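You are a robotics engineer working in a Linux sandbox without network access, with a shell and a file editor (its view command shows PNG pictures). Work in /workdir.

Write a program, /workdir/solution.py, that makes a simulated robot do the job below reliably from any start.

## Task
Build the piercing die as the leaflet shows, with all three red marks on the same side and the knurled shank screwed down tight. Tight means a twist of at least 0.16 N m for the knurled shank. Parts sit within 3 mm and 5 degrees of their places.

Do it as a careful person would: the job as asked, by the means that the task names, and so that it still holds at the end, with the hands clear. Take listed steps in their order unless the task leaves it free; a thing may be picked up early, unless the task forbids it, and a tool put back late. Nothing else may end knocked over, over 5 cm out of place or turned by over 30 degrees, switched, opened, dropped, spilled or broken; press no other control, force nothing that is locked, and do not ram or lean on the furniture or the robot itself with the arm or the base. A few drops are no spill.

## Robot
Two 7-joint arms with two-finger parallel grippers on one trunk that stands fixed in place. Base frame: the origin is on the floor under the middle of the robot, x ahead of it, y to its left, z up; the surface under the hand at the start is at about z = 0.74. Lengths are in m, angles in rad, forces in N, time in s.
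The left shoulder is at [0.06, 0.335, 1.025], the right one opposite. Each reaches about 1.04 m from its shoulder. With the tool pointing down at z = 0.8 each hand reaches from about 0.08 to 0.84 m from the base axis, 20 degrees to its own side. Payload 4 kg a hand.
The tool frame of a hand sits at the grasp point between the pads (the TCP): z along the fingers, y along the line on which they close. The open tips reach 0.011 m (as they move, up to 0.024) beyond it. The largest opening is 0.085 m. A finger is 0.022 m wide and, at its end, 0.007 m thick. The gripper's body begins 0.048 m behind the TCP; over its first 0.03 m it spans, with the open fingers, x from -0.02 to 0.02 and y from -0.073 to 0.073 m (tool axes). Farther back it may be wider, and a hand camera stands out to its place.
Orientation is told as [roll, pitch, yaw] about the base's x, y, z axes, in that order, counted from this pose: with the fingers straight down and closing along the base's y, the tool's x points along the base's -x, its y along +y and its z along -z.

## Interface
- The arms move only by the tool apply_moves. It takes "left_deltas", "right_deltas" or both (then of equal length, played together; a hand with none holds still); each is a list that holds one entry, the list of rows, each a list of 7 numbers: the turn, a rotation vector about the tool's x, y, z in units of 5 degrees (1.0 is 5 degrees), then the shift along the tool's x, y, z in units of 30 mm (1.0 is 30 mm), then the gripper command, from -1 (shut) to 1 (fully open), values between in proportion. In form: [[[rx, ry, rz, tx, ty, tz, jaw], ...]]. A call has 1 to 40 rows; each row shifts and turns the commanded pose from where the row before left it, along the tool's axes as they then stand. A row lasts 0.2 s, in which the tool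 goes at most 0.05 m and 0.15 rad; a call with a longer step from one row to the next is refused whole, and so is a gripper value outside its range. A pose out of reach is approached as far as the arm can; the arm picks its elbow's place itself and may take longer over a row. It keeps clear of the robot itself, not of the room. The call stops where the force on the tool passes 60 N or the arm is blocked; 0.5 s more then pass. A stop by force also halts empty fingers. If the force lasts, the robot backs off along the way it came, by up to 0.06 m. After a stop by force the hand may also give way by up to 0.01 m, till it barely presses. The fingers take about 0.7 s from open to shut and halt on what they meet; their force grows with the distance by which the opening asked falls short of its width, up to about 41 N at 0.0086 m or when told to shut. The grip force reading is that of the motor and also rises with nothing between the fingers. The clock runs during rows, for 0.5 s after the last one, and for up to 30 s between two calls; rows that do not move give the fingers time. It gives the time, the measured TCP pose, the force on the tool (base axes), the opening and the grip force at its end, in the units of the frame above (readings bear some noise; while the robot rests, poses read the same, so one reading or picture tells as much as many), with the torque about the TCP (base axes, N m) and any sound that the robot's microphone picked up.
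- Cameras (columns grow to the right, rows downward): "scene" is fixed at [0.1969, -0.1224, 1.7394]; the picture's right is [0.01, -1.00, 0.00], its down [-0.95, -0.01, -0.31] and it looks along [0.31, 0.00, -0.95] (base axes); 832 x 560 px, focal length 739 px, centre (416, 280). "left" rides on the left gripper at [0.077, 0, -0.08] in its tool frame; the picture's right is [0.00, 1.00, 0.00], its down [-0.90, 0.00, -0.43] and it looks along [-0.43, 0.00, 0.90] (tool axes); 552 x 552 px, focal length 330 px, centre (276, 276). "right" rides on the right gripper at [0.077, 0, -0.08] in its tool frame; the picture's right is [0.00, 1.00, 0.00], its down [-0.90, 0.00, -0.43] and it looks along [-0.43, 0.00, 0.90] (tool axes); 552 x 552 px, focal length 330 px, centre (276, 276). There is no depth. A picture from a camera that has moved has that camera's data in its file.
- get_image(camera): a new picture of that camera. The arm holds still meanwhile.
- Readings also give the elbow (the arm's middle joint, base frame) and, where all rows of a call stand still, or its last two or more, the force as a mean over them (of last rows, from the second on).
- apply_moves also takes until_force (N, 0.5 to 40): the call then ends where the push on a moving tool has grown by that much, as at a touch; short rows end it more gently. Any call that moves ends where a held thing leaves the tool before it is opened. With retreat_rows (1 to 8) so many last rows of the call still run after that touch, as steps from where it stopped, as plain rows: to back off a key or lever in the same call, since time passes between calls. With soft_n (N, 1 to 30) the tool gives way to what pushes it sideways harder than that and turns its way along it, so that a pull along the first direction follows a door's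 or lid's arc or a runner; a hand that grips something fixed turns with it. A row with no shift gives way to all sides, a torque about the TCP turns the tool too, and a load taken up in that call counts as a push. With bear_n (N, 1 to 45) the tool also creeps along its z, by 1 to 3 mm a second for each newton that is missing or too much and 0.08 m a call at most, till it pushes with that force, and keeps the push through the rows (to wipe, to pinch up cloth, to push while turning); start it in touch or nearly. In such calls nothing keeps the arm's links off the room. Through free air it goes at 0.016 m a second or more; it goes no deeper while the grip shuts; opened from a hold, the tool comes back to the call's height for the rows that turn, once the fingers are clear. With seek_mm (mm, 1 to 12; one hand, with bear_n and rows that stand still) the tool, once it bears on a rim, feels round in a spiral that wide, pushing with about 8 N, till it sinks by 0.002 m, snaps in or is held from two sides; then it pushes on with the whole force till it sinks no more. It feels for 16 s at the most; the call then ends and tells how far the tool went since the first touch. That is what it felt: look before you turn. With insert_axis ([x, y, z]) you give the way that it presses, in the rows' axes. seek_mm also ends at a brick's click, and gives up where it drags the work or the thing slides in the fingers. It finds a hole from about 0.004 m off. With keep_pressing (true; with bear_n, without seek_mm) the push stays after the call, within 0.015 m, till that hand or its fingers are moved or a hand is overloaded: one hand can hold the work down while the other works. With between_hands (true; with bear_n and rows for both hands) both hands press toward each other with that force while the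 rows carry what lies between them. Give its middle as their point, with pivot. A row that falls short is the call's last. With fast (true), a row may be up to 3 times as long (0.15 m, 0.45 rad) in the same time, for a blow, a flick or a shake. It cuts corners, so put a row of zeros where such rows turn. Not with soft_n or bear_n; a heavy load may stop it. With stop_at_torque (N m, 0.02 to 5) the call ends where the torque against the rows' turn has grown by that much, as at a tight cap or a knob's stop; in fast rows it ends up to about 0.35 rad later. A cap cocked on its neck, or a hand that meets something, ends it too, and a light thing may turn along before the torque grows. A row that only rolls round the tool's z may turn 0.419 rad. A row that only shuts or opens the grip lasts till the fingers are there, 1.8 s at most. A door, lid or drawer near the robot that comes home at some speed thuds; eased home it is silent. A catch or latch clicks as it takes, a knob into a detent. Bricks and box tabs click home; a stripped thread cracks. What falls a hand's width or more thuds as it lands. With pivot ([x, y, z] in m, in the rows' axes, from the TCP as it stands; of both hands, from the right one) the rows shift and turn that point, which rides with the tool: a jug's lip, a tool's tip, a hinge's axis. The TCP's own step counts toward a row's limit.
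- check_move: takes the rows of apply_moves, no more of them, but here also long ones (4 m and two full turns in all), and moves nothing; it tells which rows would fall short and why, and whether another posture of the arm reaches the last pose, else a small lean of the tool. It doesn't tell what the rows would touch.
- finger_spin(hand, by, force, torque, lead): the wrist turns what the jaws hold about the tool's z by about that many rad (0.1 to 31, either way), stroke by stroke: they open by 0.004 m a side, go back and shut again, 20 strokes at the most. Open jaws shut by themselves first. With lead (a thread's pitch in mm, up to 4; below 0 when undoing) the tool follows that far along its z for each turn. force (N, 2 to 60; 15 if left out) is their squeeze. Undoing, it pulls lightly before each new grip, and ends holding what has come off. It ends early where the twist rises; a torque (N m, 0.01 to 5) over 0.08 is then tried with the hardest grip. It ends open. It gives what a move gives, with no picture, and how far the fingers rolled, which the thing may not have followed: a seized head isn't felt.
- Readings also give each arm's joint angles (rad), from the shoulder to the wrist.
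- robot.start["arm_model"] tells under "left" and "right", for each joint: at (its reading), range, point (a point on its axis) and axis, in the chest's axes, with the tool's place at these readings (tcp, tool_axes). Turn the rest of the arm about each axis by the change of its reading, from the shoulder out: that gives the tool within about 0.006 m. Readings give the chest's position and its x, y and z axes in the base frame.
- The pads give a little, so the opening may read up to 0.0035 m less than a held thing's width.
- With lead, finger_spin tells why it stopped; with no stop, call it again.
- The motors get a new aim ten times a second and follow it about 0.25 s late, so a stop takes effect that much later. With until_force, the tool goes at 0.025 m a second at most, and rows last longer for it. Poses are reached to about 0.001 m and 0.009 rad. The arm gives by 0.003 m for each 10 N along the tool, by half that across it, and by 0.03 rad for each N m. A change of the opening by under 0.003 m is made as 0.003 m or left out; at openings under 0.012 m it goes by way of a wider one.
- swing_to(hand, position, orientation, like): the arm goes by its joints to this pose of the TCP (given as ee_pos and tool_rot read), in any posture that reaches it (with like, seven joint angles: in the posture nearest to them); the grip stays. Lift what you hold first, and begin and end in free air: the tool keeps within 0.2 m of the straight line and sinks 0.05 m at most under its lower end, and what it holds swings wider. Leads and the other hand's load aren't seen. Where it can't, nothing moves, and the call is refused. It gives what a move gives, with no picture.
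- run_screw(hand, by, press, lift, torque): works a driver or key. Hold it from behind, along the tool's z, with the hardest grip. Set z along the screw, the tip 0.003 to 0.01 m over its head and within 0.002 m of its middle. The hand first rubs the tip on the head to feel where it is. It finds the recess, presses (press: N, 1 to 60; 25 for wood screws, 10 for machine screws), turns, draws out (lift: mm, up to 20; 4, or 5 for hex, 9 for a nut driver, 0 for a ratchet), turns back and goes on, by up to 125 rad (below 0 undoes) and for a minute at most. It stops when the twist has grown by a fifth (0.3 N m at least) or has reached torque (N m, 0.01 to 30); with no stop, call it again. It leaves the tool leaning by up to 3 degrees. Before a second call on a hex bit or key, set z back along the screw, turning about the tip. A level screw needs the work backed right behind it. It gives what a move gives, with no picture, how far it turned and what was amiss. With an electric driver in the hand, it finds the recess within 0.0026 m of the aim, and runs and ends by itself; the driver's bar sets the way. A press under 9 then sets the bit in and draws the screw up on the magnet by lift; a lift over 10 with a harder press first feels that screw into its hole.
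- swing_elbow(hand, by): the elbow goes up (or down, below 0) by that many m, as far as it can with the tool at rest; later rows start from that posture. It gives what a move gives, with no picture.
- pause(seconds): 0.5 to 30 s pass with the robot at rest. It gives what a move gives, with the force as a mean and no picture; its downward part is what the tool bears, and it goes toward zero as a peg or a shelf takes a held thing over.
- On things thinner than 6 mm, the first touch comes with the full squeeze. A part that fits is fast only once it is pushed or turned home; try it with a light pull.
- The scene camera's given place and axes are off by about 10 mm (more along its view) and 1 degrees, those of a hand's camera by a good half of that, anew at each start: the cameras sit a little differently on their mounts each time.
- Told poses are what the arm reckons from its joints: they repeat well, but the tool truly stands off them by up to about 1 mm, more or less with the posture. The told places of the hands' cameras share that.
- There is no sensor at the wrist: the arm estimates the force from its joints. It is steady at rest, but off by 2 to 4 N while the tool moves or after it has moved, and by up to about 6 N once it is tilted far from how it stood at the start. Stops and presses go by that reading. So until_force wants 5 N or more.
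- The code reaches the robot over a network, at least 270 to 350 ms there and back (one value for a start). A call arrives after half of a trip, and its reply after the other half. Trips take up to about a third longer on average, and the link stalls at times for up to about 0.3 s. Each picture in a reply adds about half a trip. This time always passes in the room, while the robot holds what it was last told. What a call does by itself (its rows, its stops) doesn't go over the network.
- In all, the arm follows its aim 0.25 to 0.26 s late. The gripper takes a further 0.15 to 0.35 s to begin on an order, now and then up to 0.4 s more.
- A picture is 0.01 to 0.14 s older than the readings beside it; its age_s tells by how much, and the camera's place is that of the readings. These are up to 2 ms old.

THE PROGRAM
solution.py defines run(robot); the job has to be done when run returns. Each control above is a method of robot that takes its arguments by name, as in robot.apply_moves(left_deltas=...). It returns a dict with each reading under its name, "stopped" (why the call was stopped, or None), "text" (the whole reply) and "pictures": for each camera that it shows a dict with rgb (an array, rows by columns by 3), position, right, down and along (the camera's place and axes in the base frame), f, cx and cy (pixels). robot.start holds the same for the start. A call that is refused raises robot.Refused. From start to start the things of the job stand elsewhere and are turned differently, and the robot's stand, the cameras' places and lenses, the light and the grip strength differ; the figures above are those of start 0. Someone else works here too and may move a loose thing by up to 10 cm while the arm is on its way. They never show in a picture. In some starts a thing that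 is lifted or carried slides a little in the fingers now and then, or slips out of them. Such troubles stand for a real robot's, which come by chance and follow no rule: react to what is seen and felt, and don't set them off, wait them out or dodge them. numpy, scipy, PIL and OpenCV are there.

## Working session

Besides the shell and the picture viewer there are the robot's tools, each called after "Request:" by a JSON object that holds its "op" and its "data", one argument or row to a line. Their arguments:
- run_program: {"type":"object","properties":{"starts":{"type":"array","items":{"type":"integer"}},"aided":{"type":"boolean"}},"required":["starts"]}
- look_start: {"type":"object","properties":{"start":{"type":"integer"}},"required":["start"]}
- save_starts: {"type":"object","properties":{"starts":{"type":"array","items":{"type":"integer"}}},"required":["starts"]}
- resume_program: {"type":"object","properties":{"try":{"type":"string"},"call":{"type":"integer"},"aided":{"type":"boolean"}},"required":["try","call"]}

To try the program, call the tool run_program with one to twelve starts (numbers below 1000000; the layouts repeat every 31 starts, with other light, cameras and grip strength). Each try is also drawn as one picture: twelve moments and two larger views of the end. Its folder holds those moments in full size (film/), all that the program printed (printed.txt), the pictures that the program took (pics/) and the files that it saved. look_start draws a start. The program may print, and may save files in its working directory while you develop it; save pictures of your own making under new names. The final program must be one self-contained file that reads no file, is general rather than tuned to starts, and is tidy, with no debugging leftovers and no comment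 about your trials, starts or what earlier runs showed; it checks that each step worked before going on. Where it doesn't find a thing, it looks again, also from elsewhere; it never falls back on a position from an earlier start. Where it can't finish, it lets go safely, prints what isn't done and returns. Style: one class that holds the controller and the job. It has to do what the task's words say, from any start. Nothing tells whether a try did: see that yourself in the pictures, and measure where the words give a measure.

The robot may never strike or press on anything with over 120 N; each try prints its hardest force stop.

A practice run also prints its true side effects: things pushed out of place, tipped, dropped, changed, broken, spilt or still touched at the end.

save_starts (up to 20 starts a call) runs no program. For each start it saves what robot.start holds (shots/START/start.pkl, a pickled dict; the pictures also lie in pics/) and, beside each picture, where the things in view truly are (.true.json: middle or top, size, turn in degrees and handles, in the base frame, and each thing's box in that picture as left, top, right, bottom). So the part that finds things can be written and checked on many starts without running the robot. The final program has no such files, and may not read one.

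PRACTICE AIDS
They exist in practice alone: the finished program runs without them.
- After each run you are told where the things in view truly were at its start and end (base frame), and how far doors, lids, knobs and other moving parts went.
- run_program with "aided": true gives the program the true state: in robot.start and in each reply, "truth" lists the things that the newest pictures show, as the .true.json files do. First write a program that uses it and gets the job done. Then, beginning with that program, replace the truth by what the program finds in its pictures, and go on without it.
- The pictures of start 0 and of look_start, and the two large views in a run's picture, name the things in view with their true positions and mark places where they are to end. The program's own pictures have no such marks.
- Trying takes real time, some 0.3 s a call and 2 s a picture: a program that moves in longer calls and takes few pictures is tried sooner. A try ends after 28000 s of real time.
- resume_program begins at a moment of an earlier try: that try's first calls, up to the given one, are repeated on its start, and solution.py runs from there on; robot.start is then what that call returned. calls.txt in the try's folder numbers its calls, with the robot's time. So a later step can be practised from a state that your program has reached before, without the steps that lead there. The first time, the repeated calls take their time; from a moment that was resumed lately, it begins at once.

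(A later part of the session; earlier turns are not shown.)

View /workdir/runs/009_start17/film.png

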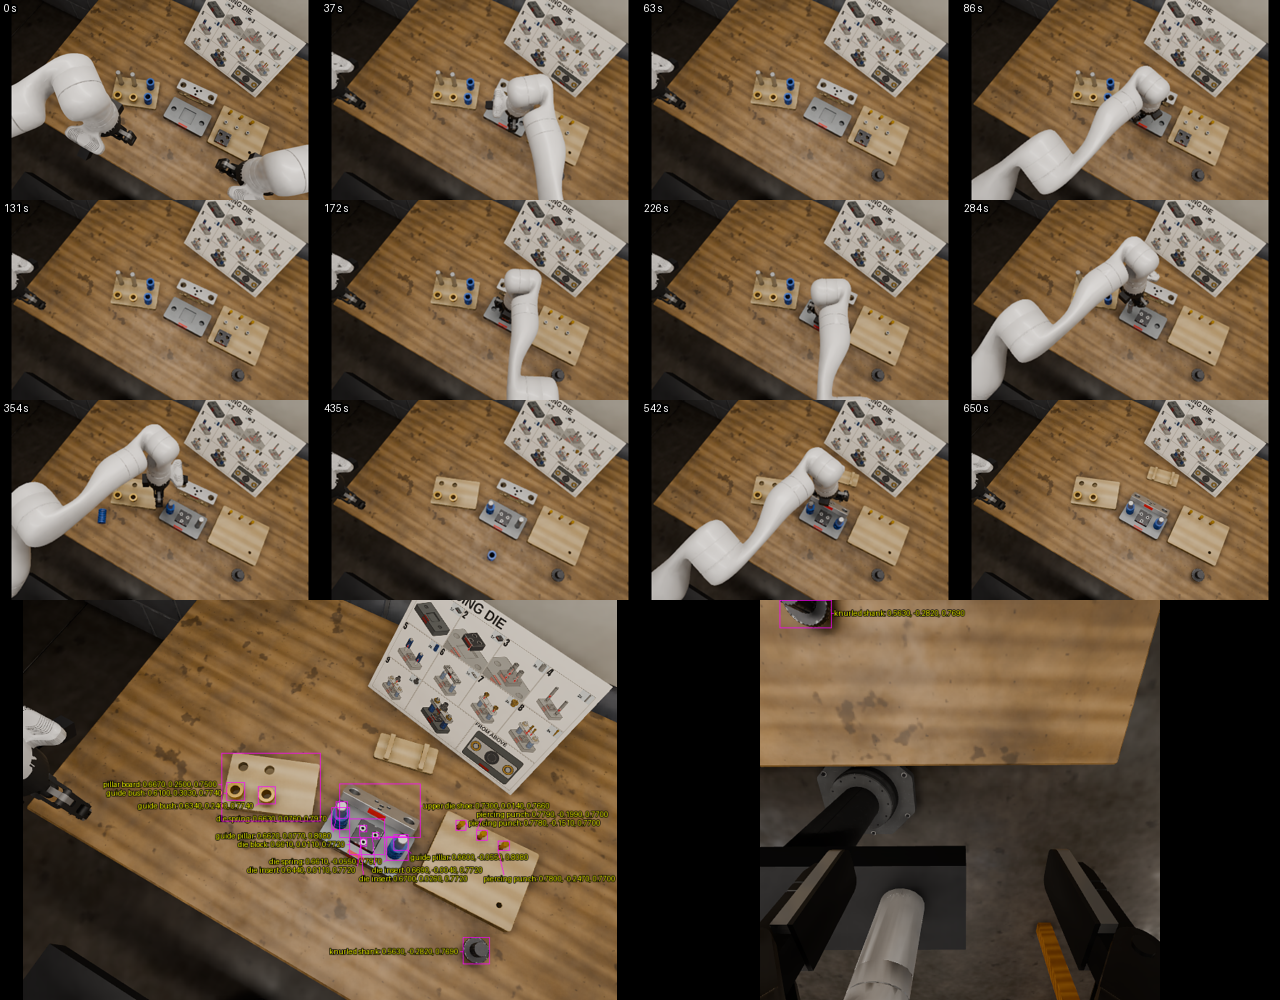

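```bash
cd /workdir && wc -l dev/vision.py dev/job.py && cat dev/vision.py
```

```text
  628 dev/vision.py
  780 dev/job.py
 1408 total
"""Build the piercing die of the leaflet with a two-armed robot.

Things are found by matching the edges of simple solid models to the pictures of
the hand cameras, whose mounts are calibrated on the lower die shoe. For every
part a grip is planned that reaches both the part and its seat; the part is
looked at again in the fingers, lowered under a force guard and checked by sight.

Lengths are in millimetres and angles in radians; poses are 4 x 4 matrices in the
base frame. A thing's own frame has its origin at its foot and z up, and its x
points away from the red mark.
"""
import itertools
from contextlib import suppress
from types import SimpleNamespace as Record

import cv2
import numpy as np
from numpy.linalg import inv as inverse, norm
from scipy.spatial.transform import Rotation

TABLE = 740.0
UP = np.array([0.0, 0.0, 1.0])
PILLAR_PLACES = [(0, -66), (0, 66)]
PUNCH_PLACES = [(8.5, 14.72), (8.5, -14.72), (-17, 0)]

# Least and most of log(red / blue) and of lightness, both relative to the table's.
STEEL = (-0.9, 0.3), (-0.33, 9)
BLACK = (-0.9, 0), (-0.15, 1.1)
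BLUE = (-9, 0), (-0.85, 9)
BRASS = (0.1, 0), (9, 9)
WOOD = (-0.42, 0.2), (0.5, 9)


def shape(solids, colour, holes=(), pocket=None, mark=None):
    """A solid is (half x, half y, bottom, top), or (radius, 0, bottom, top) if it is round.

    A hole is (x, y, z, radius), a pocket (half side, z) and a red mark (x, z).
    """
    radius, height = max(np.hypot(a, b) for a, b, _, _ in solids), solids[-1][3]
    return Record(solids=solids, colour=colour, holes=holes, pocket=pocket, mark=mark,
                  round=not solids[0][1], height=height, radius=radius,
                  size=np.hypot(radius, height / 2))


SHAPES = {
    "lower die shoe": shape([(51.2, 91.2, 0, 28)], STEEL,
                            [(x, y, 26.7, 10.25) for x, y in PILLAR_PLACES],
                            pocket=(28, 27), mark=(-45, 28)),
    "upper die shoe": shape([(26.9, 87.7, 0, 19.6)], STEEL,
                            [(x, y, 18.5, 12.6) for x, y in PILLAR_PLACES]
                            + [(x, y, 19.5, 4.5) for x, y in PUNCH_PLACES] + [(0, 0, 19.5, 5.1)],
                            mark=(-27, 12)),
    "die block": shape([(26.8, 26.8, 0, 19.8)], BLACK,
                       [(x, y, 19.7, 7.4) for x, y in PUNCH_PLACES], mark=(-27, 13)),
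    "die insert": shape([(6.6, 0, 0.3, 20)], STEEL, [(0, 0, 20, 3.1), (0, 0, 0.3, 3.1)]),
    "guide pillar": shape([(9.9, 0, 1, 123)], STEEL),
    "die spring": shape([(16.8, 0, 0.3, 58)], BLUE, [(0, 0, 58, 10.5), (0, 0, 0.3, 10.5)]),
    "guide bush": shape([(12.3, 0, 0.6, 18), (17.5, 0, 18, 28)], BRASS,
                        [(0, 0, 28, 10.3), (0, 0, 0.6, 10.5)]),
    "piercing punch": shape([(3, 0, 0, 14), (4.2, 0, 14, 42), (6.25, 0, 42, 52)], BRASS),
    "knurled shank": shape([(4, 0, 0, 18.5), (24.7, 0, 18.5, 26), (13.7, 0, 26, 57.6)], BLACK),
    "pillar board": shape([(64.8, 99.8, 0, 19.7)], WOOD, [(34, y, 19.7, 10.7) for y in (10, 70)]),
    "punch board": shape([(89.7, 104.8, 0, 23.7)], WOOD, [(-50, -62, 23.7, 5.3)]),
    "shoe rest": shape([(32, 70, 0, 6)], WOOD),
    "rest rail": shape([(32, 6, 0, 14)], WOOD),
}

# How the kit is laid out: kind and foot in the frame of the board.
KITS = {
    "pillar board": [("guide pillar", (34, y, 4)) for y in (10, 70)]
    + [("die spring", (x, -62, 20)) for x in (34, -34)]
    + [("guide bush", (-34, y, 20)) for y in (2, 70)],
    "punch board": [("die block", (-50, 55, 24))]
    + [("die insert", (16, y, 24)) for y in (70, 22, -26)]
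    + [("piercing punch", (64, y, 4)) for y in (70, 22, -26)],
}
REST = [("shoe rest", (0, 0, -20)), ("rest rail", (0, 40, -14)), ("rest rail", (0, -40, -14))]
REST_HEIGHT = 20


def step_of(on, places, foot, depth, drops, overlap):
    """Where a part's foot belongs on its carrier, how far it is guided on its way down,
    how much of that it may drop by itself, and how far the fingers reach over its top."""
    return Record(on=on, places=places, foot=foot, depth=depth, drops=drops, overlap=overlap)


# The leaflet's steps in their order.
STEPS = {
    "die block": step_of("lower die shoe", [(0, 0)], 22, 6, [0], 12),
    "die insert": step_of("die block", PUNCH_PLACES, 0, 20, [13, 16], 12),
    "guide pillar": step_of("lower die shoe", PILLAR_PLACES, 6, 22, [0], 28),
    "die spring": step_of("guide pillar", [(0, 0)], 22, 102, [0, 25], 20),
    "upper die shoe": step_of("lower die shoe", [(0, 0)], 86, 44, [0], 20),
    "guide bush": step_of("guide pillar", [(0, 0)], 82, 42, [5, 14, 24], 13),
    "piercing punch": step_of("upper die shoe", PUNCH_PLACES, -22, 42, [6, 20], 14),
    "knurled shank": step_of("upper die shoe", [(0, 0)], 18, 2, [0], 22),
}
THREAD_PITCH, THREAD_LENGTH, TORQUE = 1.5, 6, 0.24

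SIDES = {"left": 1, "right": -1}
SHOULDER, UPPER_ARM, FOREARM, WRIST_TO_TOOL = (60, 335, 1025), 421, 314, 309.5
CAMERA = (77, 0, -80)
OPEN, HOVER = 85.0, 45.0
ATTEMPTS = 12
POKES = [(0, 0), (0, 0), (1.5, 0), (-1.5, 0), (0, 1.5), (0, -1.5)]
CALIBRATION_VIEWS = [(-1.5, 170, (0, 0)), (-0.5, 110, (0, 25)), (0.4, 170, (40, -50)),
                     (1.6, 110, (10, 0))]


# ---------------------------------------------------------------- geometry

def turn(x=0.0, y=0.0, z=0.0):
    """The pose that turns by a rotation vector."""
    pose = np.eye(4)
    pose[:3, :3] = cv2.Rodrigues(np.array([x, y, z], float))[0]
    return pose


def shift(x=0.0, y=0.0, z=0.0):
    pose = np.eye(4)
    pose[:3, 3] = x, y, z
    return pose


def nudge(values):
    """The motion for three shifts and a rotation vector."""
    return shift(*values[:3]) @ turn(*values[3:])


def apply(pose, points):
    return np.asarray(points, float) @ pose[:3, :3].T + pose[:3, 3]


def rotation_of(pose):
    return Rotation.from_matrix(pose[:3, :3]).as_rotvec()


def yaw_of(pose):
    return np.arctan2(pose[1, 0] - pose[0, 1], pose[0, 0] + pose[1, 1])


def tilt_of(pose):
    return np.arccos(np.clip(pose[2, 2], -1, 1))


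def is_near(pose, other, distance, angle):
    error = inverse(pose) @ other
    return norm(error[:3, 3]) < distance and norm(rotation_of(error)) < angle


def wrapped(angle):
    return (angle + np.pi) % (2 * np.pi) - np.pi


def unit(vectors):
    return vectors / (norm(vectors, axis=-1, keepdims=True) + 1e-12)


def grid_around(centre, radius, step):
    ticks = np.arange(-radius, radius + step, step)
    return np.stack(np.meshgrid(ticks, ticks), -1).reshape(-1, 2) + np.asarray(centre)[:2]


def thing(kind, pose, carrier=None):
    """A thing in the room; it moves along with its carrier.

    While it is doubted it has to be looked for, first at its likely poses.
    """
    return Record(kind=kind, shape=SHAPES[kind], pose=pose, carrier=carrier, doubted=False, likely=[])


def middle(item):
    return item.pose[:3, 3] + item.pose[:3, 2] * item.shape.height / 2


def without(items, *others):
    return [item for item in items if not any(item is other for other in others)]


def distance_to(item, points):
    """Signed distance of points from a thing's solids."""
    x, y, z = apply(inverse(item.pose), points).T
    nearest = np.inf
    for a, b, bottom, top in item.shape.solids:
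        sides = [abs(x) - a, abs(y) - b] if b else [np.hypot(x, y) - a]
        over = np.array(sides + [np.maximum(bottom - z, z - top)])
        distance = norm(np.maximum(over, 0), axis=0) + np.minimum(over.max(0), 0)
        nearest = np.minimum(nearest, distance)
    return nearest


def hidden_by(item, points, eye):
    """Which points have one of the thing's solids between them and the eye."""
    start = (points - item.pose[:3, 3]) @ item.pose[:3, :3]
    ray = unit((eye - points) @ item.pose[:3, :3] + 1e-9)
    hidden = np.zeros(len(start), bool)
    for a, b, bottom, top in item.shape.solids:
        low = (np.array([-a, -b, bottom]) + 0.3 - start) / ray
        high = (np.array([a, b, top]) - 0.3 - start) / ray
        enter, leave = np.minimum(low, high), np.maximum(low, high)
        if not b:
            square = (ray[:, :2] ** 2).sum(1)
            mid = -(ray * start)[:, :2].sum(1) / square
            half = mid ** 2 - ((start[:, :2] ** 2).sum(1) - (a - 0.3) ** 2) / square
            half = np.sqrt(np.maximum(half, 0))
            enter[:, :2], leave[:, :2] = (mid - half)[:, None], (mid + half)[:, None]
        hidden |= np.maximum(enter.max(1), 3) < leave.min(1)
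    return hidden


def in_sight(points, eye, items):
    """Which points none of the things hides from the eye."""
    seen, rays = np.ones(len(points), bool), unit(points - eye)
    for item in items:
        way = middle(item) - eye
        if (way @ way - (rays @ way) ** 2 < item.shape.size ** 2).any():
            seen &= ~hidden_by(item, points, eye)
    return seen


def circle_edge(x, y, z, radius):
    """Edge samples are rows of a point and the stretch of edge that it stands for."""
    angle, step = np.linspace(0, 2 * np.pi, int(14 + 1.5 * radius), endpoint=False, retstep=True)
    cos, sin = radius * np.cos(angle), radius * np.sin(angle)
    return np.array([x + cos, y + sin, z + 0 * angle, -step * sin, step * cos, 0 * angle]).T


def line_edge(start, end):
    way = np.subtract(end, start)
    count = int(np.clip(norm(way) / 2, 2, 24))
    along = (np.arange(count)[:, None] + 0.5) / count
    return np.hstack([start + along * way, np.tile(way / count, (count, 1))])


def rectangle_edges(a, b, z):
    trim = 0.12 * b
    return ([line_edge((s * a, trim - b, z), (s * a, b - trim, z)) for s in (-1, 1)]
            + [line_edge((trim - a, s * b, z), (a - trim, s * b, z)) for s in (-1, 1)])


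def outline(item, eye, others=()):
    """The thing's edges as seen from the eye: points, stretches and how clearly each shows.

    Edges with the thing itself on both sides count little, as they often lack contrast.
    """
    local_eye = (eye - item.pose[:3, 3]) @ item.pose[:3, :3]
    edges = [circle_edge(*hole) for hole in item.shape.holes]
    if item.shape.pocket:
        side, z = item.shape.pocket
        edges += rectangle_edges(side, side, z)
    openings = sum(map(len, edges))
    for a, b, bottom, top in item.shape.solids:
        if b:
            edges += rectangle_edges(a, b, top)
            edges += rectangle_edges(a, b, bottom) if tilt_of(item.pose) > 0.1 else []
            continue
        edges += [circle_edge(0, 0, bottom, a), circle_edge(0, 0, top, a)]
        if norm(local_eye[:2]) > 1.5 * a:
            bearing = np.arctan2(local_eye[1], local_eye[0])
            for side in (-1, 1):
                angle = bearing + side * np.arccos(a / norm(local_eye[:2]))
                x, y = a * np.cos(angle), a * np.sin(angle)
                edges.append(line_edge((x, y, bottom), (x, y, top)))
    edges = np.vstack(edges)
    points, stretches = apply(item.pose, edges[:, :3]), edges[:, 3:] @ item.pose[:3, :3].T
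    behind, aside = 3 * points - 2 * eye, 3.5 * unit(np.cross(points - eye, stretches))
    inner = hidden_by(item, behind + aside, eye) & hidden_by(item, behind - aside, eye)
    inner[:openings] = False
    seen = in_sight(points, eye, [item] + without(others, item))
    return points[seen], stretches[seen], np.where(inner, 0.2, 1.0)[seen]


def outlines(items, eye, others):
    return [np.concatenate(column) for column in zip(*(outline(item, eye, others) for item in items))]


def surface(item, scale=1.0):
    """Points all over a thing's surface, or so much nearer to its axis."""
    edges = []
    for a, b, bottom, top in item.shape.solids:
        for z in np.linspace(bottom, top, 2 + int((top - bottom) / 15)):
            edges += (rectangle_edges(a, b, z) + [line_edge((0, -b, z), (0, b, z))] if b
                      else [circle_edge(0, 0, z, a)])
    return apply(item.pose, np.vstack([edge[::2, :3] for edge in edges]) * (scale, scale, 1))


def laid(kind, attitude):
    """The pose of a thing turned so, on the plane z = 0 with its middle over the origin."""
    item = thing(kind, attitude)
    lift = -surface(item)[:, 2].min() if tilt_of(attitude) > 0.001 else 0
    return shift(*-middle(item)[:2], lift) @ attitude


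def resting_poses(kind):
    """The ways in which a thing lies on level ground, upright first."""
    form, tilts = SHAPES[kind], {0.0}
    if form.round:
        rims = [(s * a, z) for a, _, *ends in form.solids for z in ends for s in (-1, 1)]
        hull = cv2.convexHull(np.float32(rims))[:, 0]
        sides = np.float64(np.roll(hull, -1, axis=0) - hull)
        tilts |= {round(abs(np.arctan2(dz, dr)), 4) for dr, dz in sides if np.hypot(dr, dz) > 16}
    return [laid(kind, turn(y=tilt)) for tilt in sorted(tilts) if tilt < 3 or len(form.solids) > 1]


def leaning_poses(kind):
    """Some ways in which a part that has fallen may lean on other things."""
    if SHAPES[kind].round:
        return [laid(kind, turn(y=tilt)) for tilt in (0.4, 1.0, 2.3)]
    return [laid(kind, turn(*tilt * axis)) for tilt in (-0.8, -0.35, 0.35, 0.8)
            for axis in np.eye(3)[:2] if kind in STEPS]


def like_poses(kind, pose, spins=24):
    """All poses in which a part looks as it does in this one."""
    form = SHAPES[kind]
    if not form.round:
        return pose[None]
    poses = np.array([pose @ turn(z=2 * np.pi * k / spins) for k in range(spins)])
    if len(form.solids) == 1:
        poses = np.vstack([poses, poses @ shift(z=sum(form.solids[0][2:])) @ turn(x=np.pi)])
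    return poses


# ---------------------------------------------------------------- pictures

def make_view(picture, mount, blinds=()):
    """A picture with its camera; blinds are things that hide a part of it."""
    told = shift(*np.multiply(picture["position"], 1000))
    axes = np.c_[picture["right"], picture["down"], picture["along"]]
    told[:3, :3] = Rotation.from_matrix(axes).as_matrix()
    lens = np.array([[picture["f"], 0, picture["cx"] - 0.5],
                     [0, picture["f"], picture["cy"] - 0.5], [0, 0, 1]])
    rgb = cv2.GaussianBlur(np.asarray(picture["rgb"], np.float32) / 255, (0, 0), 0.8)
    lab = cv2.cvtColor(rgb, cv2.COLOR_RGB2Lab) * np.float32([1, 1, 1.4])
    light = lab[..., 0] / max(np.median(lab[..., 0]), 1)
    tint = np.log((rgb[..., 0] + 0.04) / (rgb[..., 2] + 0.04))
    tint -= np.percentile(tint[light >= 0.4 * np.median(light)], 75)
    return Record(told=told, pose=told @ mount, lens=lens, lab=lab, blinds=list(blinds),
                  colour=np.dstack([tint, light]), fresh=np.ones_like(tint))


def project(view, points):
    rays = (points - view.pose[:3, 3]) @ view.pose[:3, :3] @ view.lens.T
    return rays[:, :2] / np.maximum(rays[:, 2:], 1)


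def sample(image, pixels):
    pixels = np.float32(pixels)
    return cv2.remap(image, pixels[..., 0], pixels[..., 1], cv2.INTER_CUBIC,
                     borderMode=cv2.BORDER_REPLICATE)


def in_picture(view, points):
    pixels = project(view, points)
    return ((pixels > 4) & (pixels < np.array(view.lab.shape[1::-1]) - 5)).all(1)


def visible_pixels(view, points, scene):
    """Where those of the points that the camera can see lie in its picture."""
    seen = in_picture(view, points) & in_sight(points, view.pose[:3, 3], scene + view.blinds)
    return project(view, points[seen])


def discounting(view, scene):
    """The view in which the edges of known things count little."""
    points, stretches, _ = outlines(scene, view.pose[:3, 3], scene)
    inside = in_picture(view, points)
    ends = [project(view, (points + side * stretches)[inside]) for side in (-0.5, 0.5)]
    fresh = cv2.polylines(view.fresh.copy(), np.int32(np.rint(np.stack(ends, 1))), False, 0.3, 3)
    return Record(**{**vars(view), "fresh": fresh})


def match_edges(view, items, scene, reach):
    """For each visible model edge, the picture's edge within so many pixels across it."""
    edges = outlines(items, view.pose[:3, 3], scene + view.blinds)
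    inside = in_picture(view, edges[0])
    if inside.sum() < 8:
        return None
    points, stretches, weights = (column[inside] for column in edges)
    pixels = project(view, points)
    along = project(view, points + stretches) - pixels
    closeness = np.maximum(1, 150 / norm(points - view.pose[:3, 3], axis=1, keepdims=True))
    lengths, along = weights * norm(along / closeness, axis=1), unit(along) * closeness
    across = along[:, ::-1] * (-1, 1)
    steps = np.arange(-reach - 0.75, reach + 0.8, 0.25)
    track = pixels[:, None] + steps[:, None] * across[:, None]
    lanes = [sample(view.lab, track + k * along[:, None]) for k in (-1.25, 0, 1.25)]
    profile = sum(lanes) / 3
    slope = norm(profile[:, 4:] - profile[:, :-4], axis=2)
    askew = norm(lanes[2] - lanes[0], axis=2)[:, 3:-3] / 2.5
    before, here, after, steps = slope[:, :-2], slope[:, 1:-1], slope[:, 2:], steps[3:-3]
    peaks = np.where((here >= before) & (here >= after), np.maximum(here - 1.5 * askew, 0), 0)
    best = np.arange(len(points)), (np.sqrt(peaks) * np.exp(-0.4 * (steps / reach) ** 2)).argmax(1)
    bend = np.minimum(before[best] - 2 * here[best] + after[best], -1e-6)
    offset = steps[best[1]] + np.clip(0.125 * (before[best] - after[best]) / bend, -0.2, 0.2)
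    found = pixels + offset[:, None] * across
    strength = np.clip((peaks[best] - 0.5) / 1.5, 0, 1) * sample(view.fresh, found[None])[0]
    return Record(points=points, across=across / closeness ** 2, found=found, lengths=lengths,
                  strength=strength)


def support(view, items, scene):
    """The share of the things' visible outline that the picture bears out."""
    match = match_edges(view, items, scene, 1.5)
    return float(match.strength @ match.lengths / max(match.lengths.sum(), 30)) if match else 0.0


def evidence(view, item, scene):
    """The length of a thing's outline that the picture bears out, less that which it lacks."""
    match = match_edges(view, [item], scene, 1.25)
    return float((2 * match.strength - 1) @ match.lengths) if match else 0.0


def has_colour(values, colour):
    return ((values >= colour[0]) & (values <= colour[1])).all(-1)


def colour_share(view, points, scene, colour):
    pixels = visible_pixels(view, points, scene)
    return has_colour(sample(view.colour, pixels[None]), colour).mean() if len(pixels) else 1.0


def likeness(view, items, scene):
    """From 0 to 1, how well outline and colour show the things where they are thought to be."""
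    main = items[0]
    colour = colour_share(view, surface(main, 0.75), without(scene, main), main.shape.colour)
    return support(view, items, scene) * min(1.0, 0.85 + colour)


def mark_share(view, item, scene):
    """How much of the thing's red mark shows in its place."""
    x, z = item.shape.mark
    pixels = visible_pixels(view, apply(item.pose, line_edge((x, -12, z), (x, 12, z))[:, :3]),
                            scene + [item])
    if not len(pixels):
        return 0.0
    _, red, yellow = sample(view.lab, pixels[None])[0].T
    return np.mean((red > 10) & (red > 0.6 * yellow))


def solve(misfit, values, spread, matches, scale):
    """Robust least squares on edge misfits, held near zero by the values' spread."""
    spread = np.maximum(spread, 1e-6)
    trust = np.concatenate([match.strength * np.minimum(match.lengths / 6, 0.6) for match in matches])
    for _ in range(3):
        error = misfit(values)
        slope = np.array([misfit(values + step) - error for step in np.diag(spread * 1e-3)]).T * 1e3
        weight = trust / (1 + (error / scale) ** 2)
        matrix = slope.T @ (weight[:, None] * slope) + np.eye(len(values))
        pull = slope.T @ (weight * error) + values / spread
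        values = values - spread * np.linalg.solve(matrix, pull)
    return values


def misfit_of(view, match, motion):
    return ((project(view, apply(motion, match.points)) - match.found) * match.across).sum(1)


def refine(views, items, scene, spread, frame=None, reaches=(6, 4, 2.5, 1.5)):
    """Move things as one body onto the pictures' edges, and return their likeness.

    spread tells how far they may shift along and turn about the frame's axes.
    """
    frame = shift(*middle(items[0])) if frame is None else frame
    values = np.zeros(6)
    for reach in reaches:
        pairs = [(view, match) for view in views if (match := match_edges(view, items, scene, reach))]
        if not pairs:
            return 0.0
        undo = inverse(frame @ nudge(values))
        values = solve(lambda v: np.concatenate([misfit_of(*pair, frame @ nudge(v) @ undo)
                                                 for pair in pairs]),
                       values, spread, [match for _, match in pairs], max(0.5, reach / 3))
        for item in items:
            item.pose = frame @ nudge(values) @ undo @ item.pose
    return min(likeness(view, items, scene) for view in views)


def turned_to_mark(views, item, pose, scene):
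    """Of a marked plate's like turns about a pose, the one that its holes and mark bear out."""
    def merit(other):
        return 0.01 * np.cos(yaw_of(other.pose) - yaw_of(item.pose)) + sum(
            support(view, [other], scene) + 0.2 * mark_share(view, other, scene) for view in views)

    a, b, _, _ = item.shape.solids[0]
    angles = np.arange(0, 6, np.pi / 2 if a == b else np.pi)
    return max((thing(item.kind, pose @ turn(z=angle)) for angle in angles), key=merit).pose


def fit_mount(sightings, scene):
    """The camera mount by which several (view, thing) show one thing on the table, and its pose."""
    matches = [match_edges(view, [item], scene, 1.5) for view, item in sightings]
    first = sightings[0][1].pose

    def pose_of(values):
        return shift(*first[:2, 3] + values[6:8], TABLE) @ turn(z=yaw_of(first) + values[8])

    def misfit(values):
        return np.concatenate([
            misfit_of(Record(pose=view.told @ nudge(values[:6]), lens=view.lens), match,
                      pose_of(values) @ inverse(item.pose))
            for (view, item), match in zip(sightings, matches)])

    values = np.zeros(9)
    for scale in (50, 3, 0.7):
        values = solve(misfit, values, [8, 8, 8, 0.012, 0.012, 0.012, 20, 20, 0.1], matches, scale)
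    return Record(mount=nudge(values[:6]), pose=pose_of(values), misfit=np.mean(abs(misfit(values))))


def plan_view(view, slack):
    """The picture's edges, sorted by direction, as if the camera looked straight down."""
    focal, half = view.lens[0, 0], 450
    axis = view.pose[:3, 2]
    corner = np.clip(focal * axis[:2] / -axis[2], -1.2 * focal, 1.2 * focal) - half
    rays = np.array([[1, 0, corner[0]], [0, 1, corner[1]], [0, 0, -focal]])
    warp = view.lens @ view.pose[:3, :3].T @ rays

    def warped(image):
        return cv2.warpPerspective(image, warp, (2 * half, 2 * half),
                                   flags=cv2.INTER_LINEAR | cv2.WARP_INVERSE_MAP)

    lab = warped(view.lab)
    valid = cv2.erode(np.floor(warped(np.ones_like(view.fresh)) + 0.01), np.ones((5, 5)))
    dx, dy = cv2.Sobel(lab, -1, 1, 0) / 8, cv2.Sobel(lab, -1, 0, 1) / 8
    xx, xy, yy = (np.einsum("ijk,ijk->ij", a, b) for a, b in ((dx, dx), (dx, dy), (dy, dy)))
    size = np.hypot(xx - yy, 2 * xy)
    strength = valid * warped(view.fresh) / (size + 6)
    disc = cv2.getStructuringElement(cv2.MORPH_ELLIPSE, (2 * slack + 1,) * 2)
    edges = []
    for angle in np.float32(np.arange(12) * np.pi / 6):
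        agree = (yy - xx) * np.cos(angle) - 2 * xy * np.sin(angle)
        layer = cv2.dilate(strength * np.maximum(agree - 0.6 * size, 0) / 0.4, disc)
        edges.append(np.pad(cv2.GaussianBlur(layer, (0, 0), 0.7 * slack)[1:-1, 1:-1], 1))
    return Record(focal=focal, corner=corner, edges=np.array(edges))


def rough_poses(view, group, attitudes, ground, centre, radius):
    """Poses near the centre at which the outline of group(pose), seen from above, fits best."""
    form, eye = group(np.eye(4))[0].shape, view.pose[:3, 3]
    step = np.clip(form.radius / 12, 1.5, 5)
    zoom = view.lens[0, 0] / (eye[2] - TABLE)
    flat = plan_view(view, int(np.clip(round(0.7 * step * zoom), 1, 6)))

    def cells(points, places):
        scale = np.float32(flat.focal / np.maximum(eye[2] - points[:, 2], 20))
        return tuple(np.clip(np.float32(points[:, k] - eye[k]) * scale + places[:, k, None] * scale
                             - np.float32(flat.corner[k] - 0.5), 0, len(flat.edges[0]) - 1).astype(np.int32)
                     for k in (1, 0))

    busy = np.min([cv2.dilate(layer, np.ones((int(2.4 * form.size * zoom),) * 2))
                   for layer in np.max(flat.edges.reshape(2, 6, *flat.edges.shape[1:]), 1)], 0) > 0.45
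    grid = np.float32(grid_around(centre, radius, step))
    found = []
    for attitude, (level, places) in itertools.product(attitudes, ground(grid)):
        places = places[busy[cells(middle(group(shift(z=level) @ attitude)[0])[None], places)][:, 0]]
        spins = 1 if form.round and abs(attitude[2, 2]) > 0.999 else np.clip(3 * form.size // step, 24, 72)
        for yaw in np.arange(spins if len(places) else 0) * 2 * np.pi / spins:
            items = group(shift(z=level) @ turn(z=yaw) @ attitude)
            points, stretches, weights = outlines(items, UP * (level + 2000), items)
            run = np.cumsum(weights * norm(stretches[:, :2], axis=1) ** 0.5)
            layer = np.int32(np.rint(np.arctan2(stretches[:, 1], stretches[:, 0]) * 12 / np.pi)) % 12
            short_list = places
            for count, kept in ((11, 1500), (80, 100)):
                chosen = np.searchsorted(run, (np.arange(count) + 0.5) / count * run[-1])
                scores = flat.edges[(layer[chosen], *cells(points[chosen], short_list))].mean(1)
                order = np.argsort(-scores)[:kept]
                short_list, scores = short_list[order], scores[order]
            for _ in range(3):
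                best = scores.argmax()
                found.append((float(scores[best]), shift(*short_list[best]) @ items[0].pose))
                scores[norm(short_list - short_list[best], axis=1) < 10] = 0
    poses = []
    for score, pose in sorted(found, key=lambda entry: -entry[0])[:200]:
        if score > 0.25 and not any(is_near(pose, other, 10, 0.3) for other in poses):
            poses.append(pose)
            yield pose


def plausibility(view, item, scene):
    """Less than 1 for a thing that is mostly hidden or not surrounded by wood."""
    points = outline(item, view.pose[:3, 3])[0]
    seen = len(visible_pixels(view, points, without(scene, item))) / max(len(points), 1)
    ring = circle_edge(*middle(item)[:2], TABLE, item.shape.size + 25)[:, :3]
    return min(1.0, 0.5 + seen) * min(1.0, 0.6 + colour_share(view, ring, scene, WOOD))


def is_borne(item, scene):
    """Whether a thing touches the table or another thing, as it must."""
    points = surface(item)
    height = points[:, 2].min() - TABLE
    return height > -4 and min([height] + [distance_to(other, points).min() for other in scene]) < 4


def search(views, family, scene, ground, centre, radius):
    """Poses at which pictures show a thing with what it carries, as (quality, pose), best first.

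    ground tells for a grid of places on which levels the thing could rest at each.
    """
    def group(pose):
        return [thing(item.kind, pose @ inverse(family[0].pose) @ item.pose) for item in family]

    def fitted(pose, some_views, spread, doubt=0.0):
        items = group(pose)
        quality = refine(some_views, items, scene + items, spread, reaches=(9, 6, 4, 2.5, 1.5)[small:])
        quality *= max(plausibility(view, items[0], scene + items) for view in some_views)
        if len(some_views) > 1 and not is_borne(items[0], scene):
            doubt += 0.15
        return quality - doubt, items[0].pose

    kind, small = family[0].kind, family[0].shape.round
    lean = 0.3 if kind in STEPS else 0.03
    level, free = (5, 5, 0, 0, 0, 0.1), (12, 12, 12, lean, lean, 0.1)
    views = [discounting(view, scene) if small else view for view in views]
    hits, resting = [], resting_poses(kind)
    for attitudes, view in itertools.product((resting, leaning_poses(kind)), views[::-1]):
        if not attitudes or any(quality > 0.85 for quality, _ in hits):
            break
        for pose in itertools.islice(rough_poses(view, group, attitudes, ground, centre, radius), 12):
            if attitudes is resting:
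                hits.append(fitted(pose, views, level))
                if hits[-1][0] > 0.95:
                    break
                if small and abs(pose[2, 2]) < 0.9 and view is views[-1]:
                    hits.append(fitted(pose, [view], level, 0.12))  # it may still have been rolling
            quality, pose = fitted(pose, [view], free)
            if quality > 0.5:
                hits.append(fitted(pose, views, free, 0.06))
    return sorted(hits, key=lambda hit: -hit[0])
```

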